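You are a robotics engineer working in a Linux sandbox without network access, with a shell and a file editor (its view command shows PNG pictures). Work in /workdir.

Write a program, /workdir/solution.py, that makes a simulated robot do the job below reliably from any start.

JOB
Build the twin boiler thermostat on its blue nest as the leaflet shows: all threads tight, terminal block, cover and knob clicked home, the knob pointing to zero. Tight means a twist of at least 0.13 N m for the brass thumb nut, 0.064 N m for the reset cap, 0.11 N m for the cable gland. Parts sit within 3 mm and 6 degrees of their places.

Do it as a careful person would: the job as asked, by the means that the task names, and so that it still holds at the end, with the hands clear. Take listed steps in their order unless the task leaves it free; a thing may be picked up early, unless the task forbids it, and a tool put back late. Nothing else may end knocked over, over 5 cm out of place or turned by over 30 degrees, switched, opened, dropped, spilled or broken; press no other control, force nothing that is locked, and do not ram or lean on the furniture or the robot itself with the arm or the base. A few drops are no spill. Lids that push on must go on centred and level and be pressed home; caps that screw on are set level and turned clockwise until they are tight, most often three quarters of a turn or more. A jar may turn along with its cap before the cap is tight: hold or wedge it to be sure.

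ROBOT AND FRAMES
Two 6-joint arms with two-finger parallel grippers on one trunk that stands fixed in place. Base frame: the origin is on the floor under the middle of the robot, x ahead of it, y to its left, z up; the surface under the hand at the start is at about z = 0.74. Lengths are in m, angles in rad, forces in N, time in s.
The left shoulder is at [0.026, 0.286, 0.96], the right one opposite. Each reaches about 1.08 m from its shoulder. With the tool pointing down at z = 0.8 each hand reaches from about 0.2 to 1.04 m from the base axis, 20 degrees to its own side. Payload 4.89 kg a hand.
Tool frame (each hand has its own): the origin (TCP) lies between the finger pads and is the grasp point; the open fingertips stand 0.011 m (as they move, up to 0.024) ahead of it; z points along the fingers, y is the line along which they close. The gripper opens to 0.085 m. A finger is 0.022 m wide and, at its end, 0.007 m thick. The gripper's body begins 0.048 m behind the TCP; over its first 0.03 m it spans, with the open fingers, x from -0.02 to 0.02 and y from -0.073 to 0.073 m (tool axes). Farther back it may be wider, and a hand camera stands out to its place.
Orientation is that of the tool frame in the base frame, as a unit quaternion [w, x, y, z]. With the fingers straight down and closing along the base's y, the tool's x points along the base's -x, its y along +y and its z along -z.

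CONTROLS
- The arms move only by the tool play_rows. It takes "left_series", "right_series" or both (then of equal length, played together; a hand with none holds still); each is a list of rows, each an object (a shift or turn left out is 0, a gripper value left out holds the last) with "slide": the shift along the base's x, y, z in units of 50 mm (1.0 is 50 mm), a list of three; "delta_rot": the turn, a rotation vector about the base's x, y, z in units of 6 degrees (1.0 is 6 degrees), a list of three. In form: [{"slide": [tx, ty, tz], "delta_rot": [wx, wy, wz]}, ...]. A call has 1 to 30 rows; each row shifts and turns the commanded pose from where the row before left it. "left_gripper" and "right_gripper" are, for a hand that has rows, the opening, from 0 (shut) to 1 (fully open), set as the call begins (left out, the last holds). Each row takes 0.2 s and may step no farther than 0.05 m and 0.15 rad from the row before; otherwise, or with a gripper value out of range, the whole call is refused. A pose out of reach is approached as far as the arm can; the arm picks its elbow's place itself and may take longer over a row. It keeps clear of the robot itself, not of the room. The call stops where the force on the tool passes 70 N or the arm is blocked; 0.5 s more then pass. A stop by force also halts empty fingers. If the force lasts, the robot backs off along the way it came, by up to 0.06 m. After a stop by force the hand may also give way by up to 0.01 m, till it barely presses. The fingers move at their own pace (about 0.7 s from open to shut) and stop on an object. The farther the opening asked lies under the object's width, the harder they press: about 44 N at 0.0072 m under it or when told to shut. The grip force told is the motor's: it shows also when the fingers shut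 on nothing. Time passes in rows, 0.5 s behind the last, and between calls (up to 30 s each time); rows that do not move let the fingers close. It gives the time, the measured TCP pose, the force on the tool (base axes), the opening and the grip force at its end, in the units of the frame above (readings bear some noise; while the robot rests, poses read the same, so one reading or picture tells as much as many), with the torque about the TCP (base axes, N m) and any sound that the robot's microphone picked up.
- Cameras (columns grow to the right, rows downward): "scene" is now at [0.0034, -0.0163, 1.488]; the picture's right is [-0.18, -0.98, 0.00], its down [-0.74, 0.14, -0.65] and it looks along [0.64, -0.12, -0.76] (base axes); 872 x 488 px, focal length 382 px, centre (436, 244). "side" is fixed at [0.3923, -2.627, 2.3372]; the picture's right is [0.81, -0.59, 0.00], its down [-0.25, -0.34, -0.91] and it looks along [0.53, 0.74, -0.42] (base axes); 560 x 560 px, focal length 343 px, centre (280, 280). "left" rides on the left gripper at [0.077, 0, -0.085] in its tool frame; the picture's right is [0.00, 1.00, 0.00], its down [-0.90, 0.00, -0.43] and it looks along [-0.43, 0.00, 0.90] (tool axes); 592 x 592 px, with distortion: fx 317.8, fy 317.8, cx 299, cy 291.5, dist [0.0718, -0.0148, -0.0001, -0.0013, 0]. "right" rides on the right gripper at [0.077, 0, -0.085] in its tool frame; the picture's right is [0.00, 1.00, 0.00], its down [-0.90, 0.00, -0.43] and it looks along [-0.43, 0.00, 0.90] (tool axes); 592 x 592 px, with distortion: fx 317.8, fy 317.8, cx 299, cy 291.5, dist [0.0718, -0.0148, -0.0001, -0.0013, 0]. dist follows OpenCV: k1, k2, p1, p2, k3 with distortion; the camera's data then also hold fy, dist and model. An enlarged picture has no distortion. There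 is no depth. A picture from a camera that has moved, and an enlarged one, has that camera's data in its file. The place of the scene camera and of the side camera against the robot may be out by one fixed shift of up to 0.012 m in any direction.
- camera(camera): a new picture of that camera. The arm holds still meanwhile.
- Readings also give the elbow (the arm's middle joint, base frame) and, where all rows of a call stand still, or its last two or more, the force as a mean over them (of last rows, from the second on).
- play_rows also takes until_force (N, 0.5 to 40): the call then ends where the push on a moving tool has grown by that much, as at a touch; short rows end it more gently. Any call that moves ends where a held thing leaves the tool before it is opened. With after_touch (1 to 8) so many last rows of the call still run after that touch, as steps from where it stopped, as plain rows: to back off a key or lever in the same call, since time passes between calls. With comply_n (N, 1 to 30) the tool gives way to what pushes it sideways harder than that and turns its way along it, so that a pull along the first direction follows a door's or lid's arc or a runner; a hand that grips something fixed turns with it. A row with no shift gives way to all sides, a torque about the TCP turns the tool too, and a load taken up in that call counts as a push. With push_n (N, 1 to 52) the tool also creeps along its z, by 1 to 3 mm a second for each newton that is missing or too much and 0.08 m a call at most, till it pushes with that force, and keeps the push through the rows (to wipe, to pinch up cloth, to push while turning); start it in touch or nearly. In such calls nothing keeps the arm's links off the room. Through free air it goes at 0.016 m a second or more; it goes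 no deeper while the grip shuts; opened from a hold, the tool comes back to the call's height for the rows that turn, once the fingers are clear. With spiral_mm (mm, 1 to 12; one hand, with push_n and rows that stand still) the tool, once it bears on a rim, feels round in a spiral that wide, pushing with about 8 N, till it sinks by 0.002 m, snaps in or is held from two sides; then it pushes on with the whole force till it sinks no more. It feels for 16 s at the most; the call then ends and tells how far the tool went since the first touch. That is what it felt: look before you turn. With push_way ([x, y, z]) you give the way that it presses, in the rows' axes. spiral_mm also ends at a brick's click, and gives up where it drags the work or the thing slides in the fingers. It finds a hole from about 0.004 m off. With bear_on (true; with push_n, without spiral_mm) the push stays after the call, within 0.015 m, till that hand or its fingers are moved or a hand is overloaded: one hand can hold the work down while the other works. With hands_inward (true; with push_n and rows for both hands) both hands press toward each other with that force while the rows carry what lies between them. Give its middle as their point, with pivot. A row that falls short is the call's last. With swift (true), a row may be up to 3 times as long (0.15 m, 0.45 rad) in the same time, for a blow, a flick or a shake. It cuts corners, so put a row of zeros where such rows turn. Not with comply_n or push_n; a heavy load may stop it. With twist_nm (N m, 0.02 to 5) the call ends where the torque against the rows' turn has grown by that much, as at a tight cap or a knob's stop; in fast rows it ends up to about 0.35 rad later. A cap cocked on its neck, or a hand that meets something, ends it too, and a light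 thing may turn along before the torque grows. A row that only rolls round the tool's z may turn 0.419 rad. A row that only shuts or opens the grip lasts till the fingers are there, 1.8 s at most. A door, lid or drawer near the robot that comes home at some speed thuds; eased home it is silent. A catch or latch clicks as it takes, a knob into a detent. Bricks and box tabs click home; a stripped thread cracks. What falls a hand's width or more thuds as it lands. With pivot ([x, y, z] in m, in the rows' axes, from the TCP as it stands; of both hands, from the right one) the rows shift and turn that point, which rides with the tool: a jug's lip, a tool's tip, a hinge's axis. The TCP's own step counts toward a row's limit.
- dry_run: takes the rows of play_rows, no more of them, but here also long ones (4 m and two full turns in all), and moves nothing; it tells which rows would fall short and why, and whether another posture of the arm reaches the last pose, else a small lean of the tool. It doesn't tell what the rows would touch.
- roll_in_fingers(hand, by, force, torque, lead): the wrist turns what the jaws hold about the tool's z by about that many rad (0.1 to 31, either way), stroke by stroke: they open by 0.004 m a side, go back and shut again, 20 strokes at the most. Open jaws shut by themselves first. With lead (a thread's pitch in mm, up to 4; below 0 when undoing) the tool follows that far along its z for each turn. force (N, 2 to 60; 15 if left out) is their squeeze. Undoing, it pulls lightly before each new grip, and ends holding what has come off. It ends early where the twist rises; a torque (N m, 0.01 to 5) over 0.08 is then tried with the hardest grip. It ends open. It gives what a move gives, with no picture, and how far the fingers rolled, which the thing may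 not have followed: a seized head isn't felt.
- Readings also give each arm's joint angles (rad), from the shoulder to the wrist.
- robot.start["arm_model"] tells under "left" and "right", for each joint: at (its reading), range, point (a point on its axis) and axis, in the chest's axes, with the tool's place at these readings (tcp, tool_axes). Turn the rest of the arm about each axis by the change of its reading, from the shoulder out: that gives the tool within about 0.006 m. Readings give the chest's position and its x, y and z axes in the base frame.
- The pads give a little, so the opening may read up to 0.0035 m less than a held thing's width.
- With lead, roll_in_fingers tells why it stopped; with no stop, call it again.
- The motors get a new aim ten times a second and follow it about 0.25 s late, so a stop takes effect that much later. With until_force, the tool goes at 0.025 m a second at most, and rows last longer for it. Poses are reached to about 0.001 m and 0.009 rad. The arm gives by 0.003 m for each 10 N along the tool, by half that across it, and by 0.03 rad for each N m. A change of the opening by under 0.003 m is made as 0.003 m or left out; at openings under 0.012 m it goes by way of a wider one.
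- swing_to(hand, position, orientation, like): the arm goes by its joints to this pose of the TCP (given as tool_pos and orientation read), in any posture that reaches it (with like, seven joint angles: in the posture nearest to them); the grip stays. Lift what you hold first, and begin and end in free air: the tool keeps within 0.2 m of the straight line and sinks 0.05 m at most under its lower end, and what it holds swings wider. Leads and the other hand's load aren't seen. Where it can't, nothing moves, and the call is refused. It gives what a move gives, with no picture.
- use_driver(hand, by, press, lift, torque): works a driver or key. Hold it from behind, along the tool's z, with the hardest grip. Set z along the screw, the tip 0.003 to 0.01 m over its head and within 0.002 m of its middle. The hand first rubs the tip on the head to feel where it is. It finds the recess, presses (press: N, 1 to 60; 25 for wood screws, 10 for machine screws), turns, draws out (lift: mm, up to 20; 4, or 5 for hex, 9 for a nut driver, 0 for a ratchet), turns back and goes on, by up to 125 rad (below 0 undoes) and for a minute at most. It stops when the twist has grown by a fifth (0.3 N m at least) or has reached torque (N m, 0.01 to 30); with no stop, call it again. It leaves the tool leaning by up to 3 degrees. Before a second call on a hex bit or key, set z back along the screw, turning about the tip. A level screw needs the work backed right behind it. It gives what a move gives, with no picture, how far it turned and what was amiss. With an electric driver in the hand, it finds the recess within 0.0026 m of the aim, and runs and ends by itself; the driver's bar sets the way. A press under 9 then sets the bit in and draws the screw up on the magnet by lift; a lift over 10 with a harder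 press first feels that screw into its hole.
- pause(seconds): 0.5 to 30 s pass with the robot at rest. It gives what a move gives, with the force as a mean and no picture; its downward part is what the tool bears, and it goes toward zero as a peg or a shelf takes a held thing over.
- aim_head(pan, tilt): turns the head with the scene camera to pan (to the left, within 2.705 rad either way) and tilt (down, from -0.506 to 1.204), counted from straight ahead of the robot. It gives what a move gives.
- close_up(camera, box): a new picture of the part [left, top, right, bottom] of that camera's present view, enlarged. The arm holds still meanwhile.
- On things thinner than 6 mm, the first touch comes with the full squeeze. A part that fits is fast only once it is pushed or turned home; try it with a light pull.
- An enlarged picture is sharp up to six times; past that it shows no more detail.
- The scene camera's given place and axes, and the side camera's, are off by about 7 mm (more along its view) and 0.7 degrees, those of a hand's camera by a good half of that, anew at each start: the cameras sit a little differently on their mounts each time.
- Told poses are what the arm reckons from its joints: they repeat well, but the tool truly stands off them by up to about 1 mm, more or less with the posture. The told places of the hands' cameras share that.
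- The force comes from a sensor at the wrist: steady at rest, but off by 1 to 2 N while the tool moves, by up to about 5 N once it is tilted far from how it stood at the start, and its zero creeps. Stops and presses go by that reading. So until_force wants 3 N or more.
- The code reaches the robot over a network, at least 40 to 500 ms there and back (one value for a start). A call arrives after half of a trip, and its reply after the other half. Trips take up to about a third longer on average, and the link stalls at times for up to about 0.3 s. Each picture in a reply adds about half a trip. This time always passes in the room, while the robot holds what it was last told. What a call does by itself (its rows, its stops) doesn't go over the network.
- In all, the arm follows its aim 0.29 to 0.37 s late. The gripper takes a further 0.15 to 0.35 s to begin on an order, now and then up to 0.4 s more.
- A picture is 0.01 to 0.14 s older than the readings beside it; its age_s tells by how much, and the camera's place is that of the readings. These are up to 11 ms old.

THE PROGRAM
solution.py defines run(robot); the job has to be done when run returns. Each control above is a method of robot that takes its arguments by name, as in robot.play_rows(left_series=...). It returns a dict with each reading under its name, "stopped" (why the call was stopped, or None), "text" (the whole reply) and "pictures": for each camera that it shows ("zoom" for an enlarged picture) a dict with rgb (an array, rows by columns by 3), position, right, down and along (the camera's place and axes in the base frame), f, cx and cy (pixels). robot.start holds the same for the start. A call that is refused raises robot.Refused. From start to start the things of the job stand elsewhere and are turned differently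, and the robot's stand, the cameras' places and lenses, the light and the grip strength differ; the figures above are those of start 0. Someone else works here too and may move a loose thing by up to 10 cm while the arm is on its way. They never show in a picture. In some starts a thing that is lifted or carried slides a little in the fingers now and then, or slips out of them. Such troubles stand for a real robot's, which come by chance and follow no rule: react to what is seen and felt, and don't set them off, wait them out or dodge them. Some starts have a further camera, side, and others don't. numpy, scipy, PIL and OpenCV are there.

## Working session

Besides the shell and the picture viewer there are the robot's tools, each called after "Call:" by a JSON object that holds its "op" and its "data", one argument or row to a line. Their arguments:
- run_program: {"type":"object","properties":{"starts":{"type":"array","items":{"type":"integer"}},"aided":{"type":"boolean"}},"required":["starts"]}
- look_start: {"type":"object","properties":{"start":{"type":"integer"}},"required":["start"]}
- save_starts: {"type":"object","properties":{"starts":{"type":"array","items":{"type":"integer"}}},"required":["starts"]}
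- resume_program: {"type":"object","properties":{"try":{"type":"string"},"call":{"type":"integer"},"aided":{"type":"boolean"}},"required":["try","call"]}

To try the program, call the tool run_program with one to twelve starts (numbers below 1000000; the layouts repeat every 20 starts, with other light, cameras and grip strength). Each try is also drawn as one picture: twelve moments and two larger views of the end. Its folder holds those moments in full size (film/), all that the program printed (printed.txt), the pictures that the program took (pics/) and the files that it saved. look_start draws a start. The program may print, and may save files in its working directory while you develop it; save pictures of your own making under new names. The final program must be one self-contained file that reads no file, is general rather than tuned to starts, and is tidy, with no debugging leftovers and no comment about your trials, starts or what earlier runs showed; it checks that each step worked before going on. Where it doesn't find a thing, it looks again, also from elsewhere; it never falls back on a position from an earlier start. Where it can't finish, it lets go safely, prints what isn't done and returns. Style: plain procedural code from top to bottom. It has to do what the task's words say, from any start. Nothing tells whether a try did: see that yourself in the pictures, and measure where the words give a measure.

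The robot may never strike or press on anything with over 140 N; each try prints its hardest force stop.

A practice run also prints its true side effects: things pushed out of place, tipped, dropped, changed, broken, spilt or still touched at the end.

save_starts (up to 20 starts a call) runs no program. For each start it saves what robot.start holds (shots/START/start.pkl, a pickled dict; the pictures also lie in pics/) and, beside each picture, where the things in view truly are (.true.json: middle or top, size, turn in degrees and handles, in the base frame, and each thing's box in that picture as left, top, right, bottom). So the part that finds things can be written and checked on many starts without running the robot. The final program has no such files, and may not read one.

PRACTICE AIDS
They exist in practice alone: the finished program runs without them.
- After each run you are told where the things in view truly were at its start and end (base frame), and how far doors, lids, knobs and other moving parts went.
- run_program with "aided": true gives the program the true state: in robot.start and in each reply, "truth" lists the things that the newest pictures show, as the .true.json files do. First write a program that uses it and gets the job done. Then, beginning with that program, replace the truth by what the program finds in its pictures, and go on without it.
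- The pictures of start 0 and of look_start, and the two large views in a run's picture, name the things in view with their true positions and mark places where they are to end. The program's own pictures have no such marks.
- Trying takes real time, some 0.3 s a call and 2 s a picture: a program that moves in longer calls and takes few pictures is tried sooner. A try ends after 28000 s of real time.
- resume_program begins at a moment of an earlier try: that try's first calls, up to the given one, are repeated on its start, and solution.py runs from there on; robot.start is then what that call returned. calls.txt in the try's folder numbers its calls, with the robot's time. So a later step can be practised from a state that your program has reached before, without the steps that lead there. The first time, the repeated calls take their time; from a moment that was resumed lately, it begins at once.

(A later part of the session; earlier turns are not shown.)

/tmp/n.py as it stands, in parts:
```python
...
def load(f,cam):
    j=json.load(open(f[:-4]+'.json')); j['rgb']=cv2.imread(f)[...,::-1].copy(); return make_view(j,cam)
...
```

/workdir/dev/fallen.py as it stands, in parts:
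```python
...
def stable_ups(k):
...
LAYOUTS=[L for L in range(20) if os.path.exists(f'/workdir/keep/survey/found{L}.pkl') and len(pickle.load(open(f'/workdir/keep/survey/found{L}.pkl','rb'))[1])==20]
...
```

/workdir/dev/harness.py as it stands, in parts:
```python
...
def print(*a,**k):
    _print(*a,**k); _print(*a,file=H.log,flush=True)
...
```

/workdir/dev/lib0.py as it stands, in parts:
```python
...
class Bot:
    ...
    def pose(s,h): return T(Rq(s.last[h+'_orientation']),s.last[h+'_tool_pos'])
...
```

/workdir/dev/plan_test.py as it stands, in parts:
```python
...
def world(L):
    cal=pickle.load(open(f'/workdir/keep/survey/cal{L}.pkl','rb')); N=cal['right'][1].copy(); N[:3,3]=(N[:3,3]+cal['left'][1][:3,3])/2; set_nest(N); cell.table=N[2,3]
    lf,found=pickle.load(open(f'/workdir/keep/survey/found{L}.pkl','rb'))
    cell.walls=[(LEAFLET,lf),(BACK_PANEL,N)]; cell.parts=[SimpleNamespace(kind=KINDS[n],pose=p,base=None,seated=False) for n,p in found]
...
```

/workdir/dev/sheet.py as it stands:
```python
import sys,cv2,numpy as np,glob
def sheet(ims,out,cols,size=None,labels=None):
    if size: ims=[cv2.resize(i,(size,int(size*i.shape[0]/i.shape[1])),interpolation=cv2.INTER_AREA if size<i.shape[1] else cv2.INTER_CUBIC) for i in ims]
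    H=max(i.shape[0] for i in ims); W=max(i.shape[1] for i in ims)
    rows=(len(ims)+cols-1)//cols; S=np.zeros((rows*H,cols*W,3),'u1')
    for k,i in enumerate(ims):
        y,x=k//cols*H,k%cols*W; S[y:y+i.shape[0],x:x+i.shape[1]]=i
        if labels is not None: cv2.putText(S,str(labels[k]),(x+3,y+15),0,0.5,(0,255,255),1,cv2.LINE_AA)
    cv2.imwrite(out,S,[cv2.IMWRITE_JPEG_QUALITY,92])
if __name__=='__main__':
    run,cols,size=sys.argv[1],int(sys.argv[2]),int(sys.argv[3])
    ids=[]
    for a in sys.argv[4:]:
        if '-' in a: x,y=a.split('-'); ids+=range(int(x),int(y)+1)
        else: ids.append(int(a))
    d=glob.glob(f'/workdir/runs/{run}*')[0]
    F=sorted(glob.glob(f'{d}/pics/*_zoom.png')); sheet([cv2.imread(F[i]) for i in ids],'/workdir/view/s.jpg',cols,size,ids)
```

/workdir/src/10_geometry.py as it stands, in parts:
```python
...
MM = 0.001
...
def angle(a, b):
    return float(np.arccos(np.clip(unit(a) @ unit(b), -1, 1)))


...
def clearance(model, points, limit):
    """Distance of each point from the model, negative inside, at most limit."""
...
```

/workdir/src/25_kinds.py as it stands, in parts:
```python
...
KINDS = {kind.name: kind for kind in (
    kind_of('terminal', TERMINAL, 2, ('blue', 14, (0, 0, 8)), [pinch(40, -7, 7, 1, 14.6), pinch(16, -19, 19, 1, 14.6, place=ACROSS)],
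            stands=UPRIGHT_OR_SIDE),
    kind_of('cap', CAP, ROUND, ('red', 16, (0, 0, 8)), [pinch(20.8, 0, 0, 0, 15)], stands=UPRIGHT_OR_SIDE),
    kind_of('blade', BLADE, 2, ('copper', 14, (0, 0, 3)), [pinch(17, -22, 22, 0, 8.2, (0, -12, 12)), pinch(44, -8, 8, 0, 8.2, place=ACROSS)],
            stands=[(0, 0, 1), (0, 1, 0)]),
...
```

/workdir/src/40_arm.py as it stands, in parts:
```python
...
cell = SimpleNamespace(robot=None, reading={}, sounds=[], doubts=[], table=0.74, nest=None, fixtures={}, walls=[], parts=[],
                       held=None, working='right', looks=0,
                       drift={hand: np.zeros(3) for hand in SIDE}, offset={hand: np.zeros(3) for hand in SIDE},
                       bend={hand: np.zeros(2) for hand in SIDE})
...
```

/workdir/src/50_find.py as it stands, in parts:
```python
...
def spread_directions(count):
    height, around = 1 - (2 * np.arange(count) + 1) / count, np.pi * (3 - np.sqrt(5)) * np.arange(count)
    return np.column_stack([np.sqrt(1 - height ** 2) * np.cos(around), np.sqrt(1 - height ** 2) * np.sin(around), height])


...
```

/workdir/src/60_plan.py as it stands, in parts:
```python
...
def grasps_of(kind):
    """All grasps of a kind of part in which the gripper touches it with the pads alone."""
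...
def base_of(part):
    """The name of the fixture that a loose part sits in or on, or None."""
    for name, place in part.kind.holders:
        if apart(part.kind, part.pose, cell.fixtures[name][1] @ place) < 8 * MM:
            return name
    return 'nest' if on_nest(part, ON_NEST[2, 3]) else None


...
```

```bash
cd /workdir && cat src/30_edges.py; ls keep/survey | tr '\n' ' '; df -h /workdir | tail -1; free -m
```

```text
# ---------------------------------------------------------------- fitting models to the edges in pictures


def make_view(picture, camera):
    told = frame(np.column_stack([picture['right'], picture['down'], picture['along']]), picture['position'])
    return SimpleNamespace(rgb=picture['rgb'], f=picture['f'], centre=np.array([picture['cx'], picture['cy']]) - 0.5,
                           told=told, camera=camera, blockers=[], cache={}, whole=None)


def eye_pose(view):
    return view.told @ MOUNT_ERROR[view.camera]


def pixels(view, local):
    """Pixel places of points given in the camera's frame."""
    return view.centre + view.f * local[..., :2] / np.maximum(local[..., 2:], 1e-3)


def inside(view, uv, margin=2.0):
    return np.all((uv > margin) & (uv < np.array(view.rgb.shape[1::-1]) - 1 - margin), axis=-1)


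def lookup(image, uv):
    return cv2.remap(image, np.ascontiguousarray(uv, np.float32), None, cv2.INTER_LINEAR,
                     borderMode=cv2.BORDER_REPLICATE)


def gradients(rgb, blur):
    """Per pixel, the colour change as a structure tensor (xx - yy, 2 xy, xx + yy), in grey levels per edge."""
    soft, mean = cv2.GaussianBlur(rgb.astype(np.float32), (0, 0), blur), np.full(3, 1 / 3, np.float32)
    gain = float(np.hypot(blur, 1.0) * 2.5 / 8) ** 2 * 110 / (soft @ mean + 30)
    gx, gy = (cv2.Sobel(soft, cv2.CV_32F, i, 1 - i) for i in (1, 0))
    xx, yy, xy = (a * b @ mean * gain for a, b in ((gx, gx), (gy, gy), (gx, gy)))
    return cv2.merge([xx - yy, 2 * xy, xx + yy])


def gradients_at(view, blur, uv):
    """The gradients at these pixel places, worked out on the piece of the picture that holds them."""
    left, top = np.maximum(uv.min(axis=(0, 1)) - 3 * blur - 2, 0).astype(int)
    right, bottom = (uv.max(axis=(0, 1)) + 3 * blur + 4).astype(int)
    return lookup(gradients(view.rgb[top:bottom, left:right], blur), uv - (left, top))


def screened(view, model, pose, points, others):
    """Which of the model's points are hidden by itself, by the gripper or by the other things."""
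    eye, world, result = eye_pose(view)[:3, 3], apply(pose, points), np.zeros(len(points), bool)
    middle = apply(pose, model.middle) - eye
    for other, place in [(model, pose), *view.blockers, *others]:
        centre = place[:3, :3] @ other.middle + place[:3, 3] - eye
        apart = centre - middle * min(max(centre @ middle / (middle @ middle), 0), 1)
        if apart @ apart < (other.radius + model.radius) ** 2 and not result.all():
            back = inverse(place)
            result[~result] = hidden(other, apply(back, world[~result]), apply(back, eye))
    return result


def unblocked(view, model, pose, points, others):
    """Which of the model's points lie in the picture and are hidden by nothing."""
    seen = inside(view, pixels(view, apply(inverse(eye_pose(view)) @ pose, points)))
    seen[seen] = ~screened(view, model, pose, points[seen], others)
    return seen


def facing_edges(model, eye):
    """The edge samples that are an outline or a sharp crease as seen from the eye (in the model's frame)."""
    front = np.einsum('nkj,nj->nk', model.faces, eye - model.points) > 0
    return np.flatnonzero((front[:, 0] != front[:, 1]) | (model.sharp & front[:, 0]))


def edge_normals(view, local, points, tangents):
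    uv = pixels(view, apply(local, points))
    along = (pixels(view, apply(local, points + 0.1 * MM * tangents)) - uv) / (0.1 * MM)
    return uv, unit(along[:, ::-1] * [1, -1]), np.linalg.norm(along, axis=1)


def match_edges(view, model, pose, reach, others=()):
    """For each visible edge sample, the picture's edges that lie within reach across it."""
    local = inverse(eye_pose(view)) @ pose
    chosen = facing_edges(model, inverse(local)[:3, 3])
    full = model.weights[chosen].sum()
    chosen = chosen[unblocked(view, model, pose, model.points[chosen], others)]
    if len(chosen) < 8:
        return None
    points = model.points[chosen]
    uv, normals, stretch = edge_normals(view, local, points, model.tangents[chosen])
    scale = view.f / apply(local, model.middle)[2]
    step = max(reach * scale / 12, 0.4)
    offsets = np.arange(-13, 14) * step
    tensor = gradients_at(view, 0.8 if step < 0.9 else 1.5 if step < 2 else 3.0, uv[:, None] + offsets[None, :, None] * normals[:, None])
    across = tensor[..., 0] * (normals[:, :1] ** 2 - normals[:, 1:] ** 2) + tensor[..., 1] * 2 * normals[:, :1] * normals[:, 1:]
    profile = np.sqrt(np.maximum(1.8 * across - 0.8 * tensor[..., 2], 0))
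    before, middle, after = profile[:, :-2], profile[:, 1:-1], profile[:, 2:]
    peaks = np.where((middle >= before) & (middle > after), middle, 0)
    places = offsets[1:-1] + step * np.clip(0.5 * (after - before) / np.maximum(2 * middle - before - after, 1e-6), -0.5, 0.5)
    best = np.argsort(-peaks, axis=1)[:, :4]
    peaks = np.take_along_axis(peaks, best, axis=1)
    return SimpleNamespace(
        view=view, chosen=chosen, full=full, points=points, normals=normals, scale=scale,
        targets=np.sum(uv * normals, axis=1)[:, None] + np.take_along_axis(places, best, axis=1),
        strength=peaks ** 2 / (peaks ** 2 + 12.0 ** 2) * (0.5 + 0.5 * peaks / (peaks[:, :1] + 1e-6)),
        weights=model.weights[chosen] * np.minimum(stretch / scale, 1))


def across_edges(match, local):
    return np.sum(pixels(match.view, apply(local, match.points)) * match.normals, axis=1)


def assign(match, now, width):
    """Soft assignment of samples to picture edges: the pull on each (m) and how far it is to be trusted."""
    off = (match.targets - now[:, None]) / match.scale
    liking = match.strength * np.exp(-0.5 * (off / max(width, 0.8 / match.scale)) ** 2)
    total = liking.sum(axis=1)
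    return (liking * off).sum(axis=1) / (total + 1e-9), match.weights * total / (total + 0.25), liking.max(axis=1)


def solve(matches, locate, x, spread, width):
    """Gauss-Newton on x, where locate(x, match) is the model's pose in that match's camera and x is about zero +- spread."""
    now = [across_edges(m, locate(x, m)) for m in matches]
    slopes = [np.column_stack([across_edges(m, locate(x + 1e-5 * e, m)) - base for e in np.eye(len(x))]) / (1e-5 * m.scale)
              for m, base in zip(matches, now)]
    change = np.zeros(len(x))
    for share in (1.0, 0.8, 0.65, 0.5, 0.5):
        lhs, rhs = np.diag(1 / spread ** 2), -(x + change) / spread ** 2
        for match, base, slope in zip(matches, now, slopes):
            pull, trust, _ = assign(match, base + slope @ change * match.scale, width * share)
            trust = trust * min(0.25, 40 / match.weights.sum()) / max(0.25 * MM, width * share, 1 / match.scale) ** 2
            lhs += slope.T @ (slope * trust[:, None])
            rhs += slope.T @ (pull * trust)
        change += np.linalg.solve(lhs, rhs)
    return x + change


def edge_score(matches, locate, width=0.4 * MM):
    """The share of the visible edges that the pictures bear out."""
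    found = sum(m.weights @ assign(m, across_edges(m, locate(m)), width)[2] for m in matches)
    return found / max(sum(m.weights.sum() for m in matches), 0.3 * matches[0].full)


def fit_group(things, pivot, views, reach, spread, others=()):
    """The motion that brings rigidly joined things onto the pictures' edges, and how well they then agree.
    spread holds the doubt in their given poses, along and about the pivot's axes."""
    spread, x, tails = np.asarray(spread, float), np.zeros(6), [inverse(pivot) @ pose for _, pose in things]

    def locate(values, match):
        return match.head @ twist(values) @ match.tail

    while True:
        moved, matches = [(model, pivot @ twist(x) @ tail) for (model, _), tail in zip(things, tails)], []
        for view, (i, (model, pose)) in product(views, enumerate(moved)):
            match = match_edges(view, model, pose, reach, [*others, *moved[:i], *moved[i + 1:]])
            if match:
                match.head, match.tail = inverse(eye_pose(view)) @ pivot, tails[i]
                matches.append(match)
        if not matches:
            return np.eye(4), 0.0
        x = solve(matches, locate, x, spread, reach / 2.2)
        if reach < 0.8 * MM:
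            return pivot @ twist(x) @ inverse(pivot), edge_score(matches, lambda m: locate(x, m))
        reach /= 2


def fit_pose(model, pose, views, reach, spread, others=()):
    """A pose refined on the pictures' edges, and how well they bear it out."""
    motion, score = fit_group([(model, pose)], frame(pos=apply(pose, model.middle)), views, reach, spread, others)
    return motion @ pose, score
0.pkl 1.pkl 12.pkl 16.pkl 2.pkl 3.pkl 4.pkl 5.pkl 6.pkl 7.pkl 8.pkl 9.pkl cal0.pkl cal1.pkl cal12.pkl cal16.pkl cal2.pkl cal3.pkl cal4.pkl cal5.pkl cal6.pkl cal7.pkl cal8.pkl cal9.pkl found0.pkl found1.pkl found12.pkl found16.pkl found2.pkl found3.pkl found4.pkl found5.pkl found6.pkl found7.pkl found8.pkl found9.pkl state10.pkl state11.pkl state13.pkl state14.pkl state17.pkl state18.pkl state19.pkl /dev/vda        252G  5.4G   76G   7% /
               total        used        free      shared  buff/cache   available
Mem:            3984         330        3693          13         168        3654
Swap:              0           0           0
```

```bash
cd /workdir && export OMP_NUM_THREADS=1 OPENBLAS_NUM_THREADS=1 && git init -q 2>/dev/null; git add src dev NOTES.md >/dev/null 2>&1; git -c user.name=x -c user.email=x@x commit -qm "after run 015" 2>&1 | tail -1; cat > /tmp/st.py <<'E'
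exec(open('/workdir/dev/env.py').read())
from scipy.spatial import ConvexHull
def com(m):
    g=np.random.default_rng(0).uniform(m.low,m.high,(60000,3)); return g[clearance(m,g,MM)<0].mean(0)
U=spread_directions(6000); nb=cKDTree(U).query(U,9)[1]
for n,k in KINDS.items():
    m=k.model; c=com(m); hc=m.corners[ConvexHull(m.corners).vertices]
    h=((c-hc)@U.T).max(0); nxt=nb[np.arange(len(U)),h[nb].argmin(1)]
    for _ in range(9): nxt=nxt[nxt]
    ups=[]
    for i in np.unique(nxt):
        u=U[i]; 
        if k.round: u=np.array([np.hypot(*u[:2]),0,u[2]])
        for e in ups:
            if angle(e[0],u)<.15: e[1]+=np.mean(nxt==i); break
        else: ups.append([u,np.mean(nxt==i),h[i]*1000])
    print(n,(c*1000).round(1),'skin',(m.skin.mean(0)*1000).round(1),'r',round(m.radius*1000),len(grasps_of(k).poses),' | '.join(f"{u.round(2)} {p:.2f} h{hh:.0f}" for u,p,hh in sorted(ups,key=lambda e:-e[1]) if p>.008))
E
python3 /tmp/st.py
```

```text
bash: line 117: git: command not found
terminal [ 0.  -0.1  7.8] skin [ 0.  -0.1  7.9] r 22 1912 [ 0.03  0.01 -1.  ] 0.15 h9 | [0.02 0.   1.  ] 0.15 h8 | [-1.    0.    0.04] 0.11 h8 | [1.   0.01 0.01] 0.10 h8 | [-0.96 -0.   -0.29] 0.05 h10 | [ 0.96 -0.01 -0.27] 0.04 h10 | [-0.    1.    0.02] 0.03 h20 | [ 0.85  0.01 -0.52] 0.03 h10 | [-0.82 -0.    0.57] 0.03 h10 | [ 0.38 -0.   -0.93] 0.03 h10 | [-0.53 -0.01  0.85] 0.03 h11 | [0.84 0.01 0.55] 0.03 h11 | [ 0.01 -1.    0.  ] 0.03 h20 | [-0.78 -0.   -0.62] 0.03 h11 | [ 0.39 -0.    0.92] 0.02 h10 | [0.94 0.01 0.34] 0.02 h10 | [-0.57  0.   -0.82] 0.02 h10 | [-0.87  0.   -0.5 ] 0.02 h10 | [ 0.6 -0.   0.8] 0.02 h11 | [ 0.69  0.   -0.72] 0.01 h10 | [-0.72  0.    0.69] 0.01 h11 | [0.74 0.   0.67] 0.01 h11 | [-0.93  0.    0.37] 0.01 h10
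cap [ 0.  -0.   7.7] skin [-0.  -0.   7.6] r 13 380 [1.   0.   0.01] 0.60 h10 | [ 0.02  0.   -1.  ] 0.21 h8 | [0.02 0.   1.  ] 0.20 h8
blade [ 0.1 -0.1  2.5] skin [ 0.1 -0.1  2.8] r 24 3668 [0.02 0.   1.  ] 0.28 h3 | [ 0.    0.13 -0.99] 0.21 h7 | [0.   0.99 0.15] 0.12 h9 | [-0.   -0.96 -0.28] 0.06 h10 | [-0.01 -0.93  0.38] 0.05 h9 | [-0.01 -1.    0.05] 0.05 h9 | [ 0.01  0.92 -0.38] 0.03 h10 | [0.01 0.88 0.48] 0.03 h9 | [-0.   -0.81  0.58] 0.03 h9 | [0.   0.73 0.68] 0.02 h8 | [-0.01  0.77 -0.63] 0.02 h10 | [ 0.   -0.68 -0.73] 0.02 h10 | [-1.    0.    0.04] 0.02 h22 | [1.   0.01 0.01] 0.02 h22 | [-0.01 -0.88 -0.48] 0.01 h10 | [-0.   -0.79 -0.61] 0.01 h10
pin [ 0.  -0.  14.7] skin [-0.  -0.  13.9] r 12 328 [1.   0.   0.03] 0.86 h6 | [ 0.02  0.   -1.  ] 0.14 h6
spring [ 0.  -0.   6.6] skin [-0.  -0.   6.5] r 8 372 [1.   0.   0.01] 0.81 h5 | [0.02 0.   1.  ] 0.09 h7 | [ 0.02  0.   -1.  ] 0.09 h7
nut [ 0.  -0.   5.3] skin [ 0.1 -0.   5.4] r 11 328 [1.   0.   0.02] 0.39 h10 | [0.02 0.   1.  ] 0.35 h5 | [ 0.02  0.   -1.  ] 0.27 h5
chassis [-1.7  0.5  6.1] skin [-2.2  0.3  6.8] r 98 588 [ 0.   -0.04  1.  ] 0.28 h8 | [-0.   -0.96 -0.28] 0.21 h27 | [ 0.01  0.92 -0.38] 0.15 h27 | [0.   0.99 0.15] 0.06 h30 | [ 0.    0.98 -0.18] 0.06 h29 | [-0.01 -0.93  0.38] 0.05 h29 | [0.01 0.88 0.48] 0.03 h29 | [-0.   -0.81  0.58] 0.03 h27 | [-0.01 -1.    0.05] 0.03 h29 | [-0.84 -0.01 -0.54] 0.03 h75 | [0.   0.73 0.68] 0.03 h26 | [-0.01  0.2  -0.98] 0.02 h60 | [ 0.97  0.02 -0.24] 0.02 h84 | [ 0.   -0.17 -0.99] 0.01 h59
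bridge [-0.2  0.1  3.6] skin [0.  0.  3.6] r 74 3816 [-0.   -0.96 -0.28] 0.20 h16 | [ 0.01  0.92 -0.38] 0.18 h17 | [ 0.   -0.04  1.  ] 0.15 h4 | [0.   0.99 0.15] 0.07 h16 | [-0.01 -0.93  0.38] 0.05 h16 | [ 0.01 -0.51  0.86] 0.05 h11 | [0.01 0.36 0.93] 0.05 h9 | [ 0.    0.98 -0.18] 0.04 h16 | [-0.01 -1.    0.05] 0.04 h16 | [-0.14  0.07 -0.99] 0.04 h30 | [-0.   -0.81  0.58] 0.03 h15 | [-0.    0.83  0.56] 0.03 h15 | [-0.    0.94  0.35] 0.02 h16 | [-0.01  0.11  0.99] 0.01 h6 | [0.   0.73 0.68] 0.01 h14 | [-0.13 -0.11 -0.99] 0.01 h30
cover [ 0.8 -0.4 44.9] skin [ 0.3 -0.1 42.8] r 100 796 [-0.    1.    0.02] 0.17 h30 | [ 0.05  0.05 -1.  ] 0.15 h32 | [ 0.   -0.04  1.  ] 0.12 h46 | [ 0.01 -1.    0.  ] 0.12 h31 | [-0.   -0.96 -0.28] 0.05 h36 | [ 0.01  0.92 -0.38] 0.03 h37 | [ 0.   -0.89  0.46] 0.03 h47 | [-0.01  0.65  0.76] 0.03 h53 | [-1.   -0.02 -0.01] 0.03 h88 | [ 0.   -0.35 -0.94] 0.03 h35 | [1.   0.01 0.01] 0.03 h90 | [ 0.01 -0.51  0.86] 0.02 h54 | [ 0.   -0.68 -0.73] 0.02 h40 | [-0.    0.83  0.56] 0.02 h49 | [ 0.01 -0.75  0.66] 0.02 h52 | [-0.    0.55 -0.84] 0.02 h38 | [-0.01 -0.88 -0.48] 0.02 h39 | [0.01 0.36 0.93] 0.02 h53 | [ 0.    0.7  -0.71] 0.01 h39 | [-0.   -0.79 -0.61] 0.01 h39 | [ 0.01  0.81 -0.59] 0.01 h39 | [ 0.91 -0.41  0.  ] 0.01 h93
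deck [ 0.1 -0.1  5.5] skin [ 0.2 -0.5  6.3] r 36 5678 [0.02 0.   1.  ] 0.31 h6 | [ 0.04  0.64 -0.77] 0.12 h20 | [-1.    0.    0.04] 0.10 h22 | [ 0.   -0.68 -0.73] 0.06 h20 | [ 0.98  0.   -0.19] 0.06 h23 | [ 0.15 -0.54 -0.83] 0.06 h20 | [0.   0.99 0.15] 0.05 h25 | [1.   0.01 0.01] 0.04 h22 | [ 0.01 -1.    0.  ] 0.03 h24 | [-0.   -0.96 -0.28] 0.03 h24 | [-0.93  0.    0.37] 0.03 h22 | [-0.01 -0.93  0.38] 0.02 h25 | [ 0.    0.98 -0.18] 0.02 h24 | [ 0.88 -0.    0.47] 0.02 h22 | [ 0.15  0.13 -0.98] 0.02 h23 | [ 0.96 -0.01  0.26] 0.01 h23
sensor [-0.  -0.1 62.6] skin [ 0.1  0.1 58.2] r 40 504 [0.97 0.   0.23] 0.74 h17 | [ 0.02  0.   -1.  ] 0.26 h13
gland [ 0.  -0.  16.4] skin [ 0.   0.  14.7] r 17 340 [1.   0.   0.02] 0.74 h12 | [0.72 0.   0.69] 0.14 h15 | [ 0.02  0.   -1.  ] 0.08 h13 | [0.59 0.   0.81] 0.02 h16 | [0.02 0.   1.  ] 0.02 h16
knob [ 0.1 -0.1 10.4] skin [ 0.3  0.1 10.4] r 18 2496 [ 0.03  0.01 -1.  ] 0.21 h11 | [0.02 0.   1.  ] 0.20 h11 | [-0.83  0.56  0.01] 0.05 h14 | [ 0.71 -0.7   0.01] 0.03 h14 | [0.99 0.14 0.01] 0.03 h14 | [-0.12 -0.99  0.01] 0.03 h14 | [-0.63 -0.77  0.01] 0.03 h14 | [ 0.43 -0.9   0.01] 0.03 h14 | [ 0.91 -0.41  0.  ] 0.03 h14 | [0.6  0.8  0.01] 0.03 h14 | [0.16 0.99 0.  ] 0.03 h14 | [-0.39  0.92  0.  ] 0.03 h14 | [-0.9  -0.44 -0.  ] 0.03 h14 | [-1.    0.03  0.01] 0.03 h15 | [-0.19  0.98 -0.  ] 0.02 h14 | [-0.69  0.73  0.  ] 0.02 h14 | [0.76 0.65 0.01] 0.02 h14 | [-0.33 -0.94  0.  ] 0.02 h14 | [ 1.   -0.07  0.  ] 0.02 h14 | [-0.79 -0.62  0.  ] 0.02 h14 | [ 0.23 -0.97  0.01] 0.02 h14 | [0.88 0.47 0.  ] 0.02 h14 | [ 0.37  0.93 -0.  ] 0.01 h14
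bezel [ 0.1 -0.1  3.6] skin [0.3 0.3 3.6] r 22 328 [ 0.02  0.   -1.  ] 0.42 h4 | [0.02 0.   1.  ] 0.42 h4 | [1.   0.   0.02] 0.16 h22
```

```bash
cd /workdir && export OMP_NUM_THREADS=1 OPENBLAS_NUM_THREADS=1 && mkdir -p keep/src015 && cp src/*.py keep/src015/ && cat > /tmp/st.py <<'E'
exec(open('/workdir/dev/fallen.py').read().split("if __name__")[0])
for n,k in KINDS.items(): print(n,' '.join(str(u.round(2)) for u in stable_ups(k)))
import collections
for n in ('pin','spring','gland','cap','nut','bezel'):
    out=[]
    for L in LAYOUTS[:8]:
        world(L); out+=[f"{np.degrees(np.arccos(np.clip(p.pose[2,2],-1,1))):.0f}/{base_of(p)}" for p in cell.parts if p.kind.name==n]
    print(n,out)
E
python3 /tmp/st.py; cat dev/sub.py; python3 - <<'E'
import json
t=json.load(open('/workdir/shots/3/pics/000_scene.true.json'))['things']
for x in t[:16]: print(str(x)[:230])
E
```

```text
terminal [ 1. -0. -0.] [0.71 0.   0.71] [ 0.71 -0.   -0.71] [ 0.  1. -0.] [0. 0. 1.] [ 0. -0. -1.] [-0. -1. -0.]
cap [0. 0. 1.] [ 0.  0. -1.]
blade [ 1. -0. -0.] [-0.  1. -0.] [0. 0. 1.] [-0. -0. -1.] [-0. -1. -0.]
pin [0.96 0.   0.28] [0. 0. 1.] [ 0.  0. -1.]
spring [1. 0. 0.] [0. 0. 1.] [ 0.  0. -1.]
nut [0.86 0.   0.51] [0. 0. 1.] [ 0.  0. -1.]
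chassis [ 0.98 -0.   -0.22] [ 0.    0.91 -0.41] [0. 0. 1.] [-0.  0. -1.] [-0.   -0.95 -0.31]
bridge [ 0.62  0.   -0.79] [-0.  1.  0.] [0. 0. 1.] [-0. -1. -0.] [-0.14  0.04 -0.99]
cover [1. 0. 0.] [ 0.06  0.01 -1.  ] [0. 1. 0.] [0. 0. 1.] [-0. -1. -0.] [-1.  0.  0.]
deck [ 1. -0.  0.] [ 0.96 -0.   -0.28] [ 0.13  0.54 -0.83] [ 0.13 -0.54 -0.83] [-0.  1. -0.] [0. 0. 1.] [ 0. -1.  0.] [-0.98  0.   -0.21] [-1. -0. -0.]
sensor [0.98 0.   0.22] [0. 0. 1.] [ 0.  0. -1.]
gland [1. 0. 0.] [0.68 0.   0.73] [0. 0. 1.] [ 0.  0. -1.]
knob [1. 0. 0.] [ 0.  1. -0.] [ 0. -1.  0.] [ 0.03  0.   -1.  ] [-0. -0.  1.] [-1. -0. -0.]
bezel [1. 0. 0.] [0. 0. 1.] [ 0.  0. -1.]
pin ['0/None', '0/None', '0/None', '1/None', '1/None', '1/None', '0/None', '1/None', '0/None', '0/None', '1/None', '0/None', '1/None', '1/None', '1/None', '1/None']
spring ['0/None', '0/None', '1/None', '1/None', '1/None', '2/None', '2/None', '1/None', '1/None', '0/None', '3/None', '3/None', '3/None', '2/None', '1/None', '5/None']
gland ['117/None', '91/None', '91/None', '91/None', '91/None', '91/None', '91/None', '91/None']
cap ['1/None', '1/None', '1/None', '0/None', '1/None', '0/None', '1/None', '0/None']
nut ['2/None', '10/None', '2/None', '1/None', '1/None', '0/None', '1/None', '1/None', '1/None', '0/None', '1/None', '2/None', '1/None', '1/None', '2/None', '1/None']
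bezel ['1/None', '1/None', '0/None', '1/None', '1/None', '1/None', '0/None', '1/None']
def sub(f,a,b,n=1):
    f=f if f.startswith('/') else '/workdir/'+f
    s=open(f).read(); assert a in s,(f,a); open(f,'w').write(s.replace(a,b) if n==0 else s.replace(a,b,n))
def between(f,a,b,new):
    """replace from the start of a up to (not including) b; b=None: to the end"""
    f=f if f.startswith('/') else '/workdir/'+f
    s=open(f).read(); i=s.index(a); j=len(s) if b is None else s.index(b,i+1); open(f,'w').write(s[:i]+new+s[j:])
{'name': 'thermostat chassis', 'centre': [0.495, 0.185, 0.783], 'size': [0.176, 0.058, 0.066], 'yaw': -90.0, 'tilt': 0, 'foot_top_z': [0.75, 0.816], 'box': [330, 264, 395, 288]}
{'name': 'bulb sensor', 'centre': [0.619, -0.082, 0.786], 'size': [0.036, 0.036, 0.076], 'yaw': 140.0, 'tilt': 7, 'foot_top_z': [0.745, 0.827], 'box': [448, 222, 460, 244]}
{'name': 'ceramic switch deck', 'centre': [0.765, 0.073, 0.755], 'size': [0.044, 0.048, 0.031], 'yaw': 69.0, 'tilt': 0, 'foot_top_z': [0.74, 0.771], 'box': [396, 205, 414, 219]}
{'name': 'push pin', 'centre': [0.783, 0.155, 0.75], 'size': [0.012, 0.012, 0.021], 'yaw': 74.0, 'tilt': 0, 'foot_top_z': [0.74, 0.761]}
{'name': 'copper contact blade', 'centre': [0.83, 0.252, 0.744], 'size': [0.044, 0.017, 0.009], 'yaw': -145.0, 'tilt': 0, 'foot_top_z': [0.74, 0.749], 'box': [350, 196, 361, 206]}
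{'name': 'return spring', 'centre': [0.811, -0.041, 0.747], 'size': [0.01, 0.01, 0.014], 'yaw': -151.0, 'tilt': 0, 'foot_top_z': [0.74, 0.754]}
{'name': 'bulb sensor', 'centre': [0.582, 0.138, 0.751], 'size': [0.036, 0.036, 0.076], 'yaw': 51.0, 'tilt': 77, 'foot_top_z': [0.721, 0.781], 'box': [374, 241, 394, 264]}
{'name': 'ceramic switch deck', 'centre': [0.534, -0.078, 0.755], 'size': [0.044, 0.048, 0.031], 'yaw': 144.0, 'tilt': 0, 'foot_top_z': [0.74, 0.771], 'box': [443, 256, 465, 274]}
{'name': 'push pin', 'centre': [0.633, 0.344, 0.75], 'size': [0.012, 0.012, 0.021], 'yaw': 14.0, 'tilt': 0, 'foot_top_z': [0.74, 0.761]}
{'name': 'copper contact blade', 'centre': [0.459, 0.324, 0.744], 'size': [0.044, 0.017, 0.009], 'yaw': -73.0, 'tilt': 0, 'foot_top_z': [0.74, 0.749], 'box': [303, 287, 321, 298]}
{'name': 'return spring', 'centre': [0.55, -0.236, 0.747], 'size': [0.01, 0.01, 0.014], 'yaw': -138.0, 'tilt': 0, 'foot_top_z': [0.74, 0.754]}
{'name': 'spindle bridge', 'centre': [0.517, -0.31, 0.766], 'size': [0.14, 0.031, 0.037], 'yaw': -16.0, 'tilt': 0, 'foot_top_z': [0.748, 0.785], 'box': [527, 247, 540, 287]}
{'name': 'dial bezel', 'centre': [0.513, -0.29, 0.744], 'size': [0.044, 0.044, 0.008], 'yaw': 145.0, 'tilt': 0, 'foot_top_z': [0.74, 0.748], 'box': [518, 262, 528, 275]}
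{'name': 'terminal block', 'centre': [0.665, -0.272, 0.748], 'size': [0.016, 0.04, 0.016], 'yaw': -106.0, 'tilt': 0, 'foot_top_z': [0.74, 0.756], 'box': [507, 224, 514, 236]}
{'name': 'brass thumb nut', 'centre': [0.448, -0.441, 0.745], 'size': [0.02, 0.02, 0.011], 'yaw': 54.0, 'tilt': 0, 'foot_top_z': [0.74, 0.751], 'box': [581, 281, 589, 289]}
{'name': 'brass thumb nut', 'centre': [0.766, -0.184, 0.745], 'size': [0.02, 0.02, 0.011], 'yaw': 74.0, 'tilt': 0, 'foot_top_z': [0.74, 0.751]}
```

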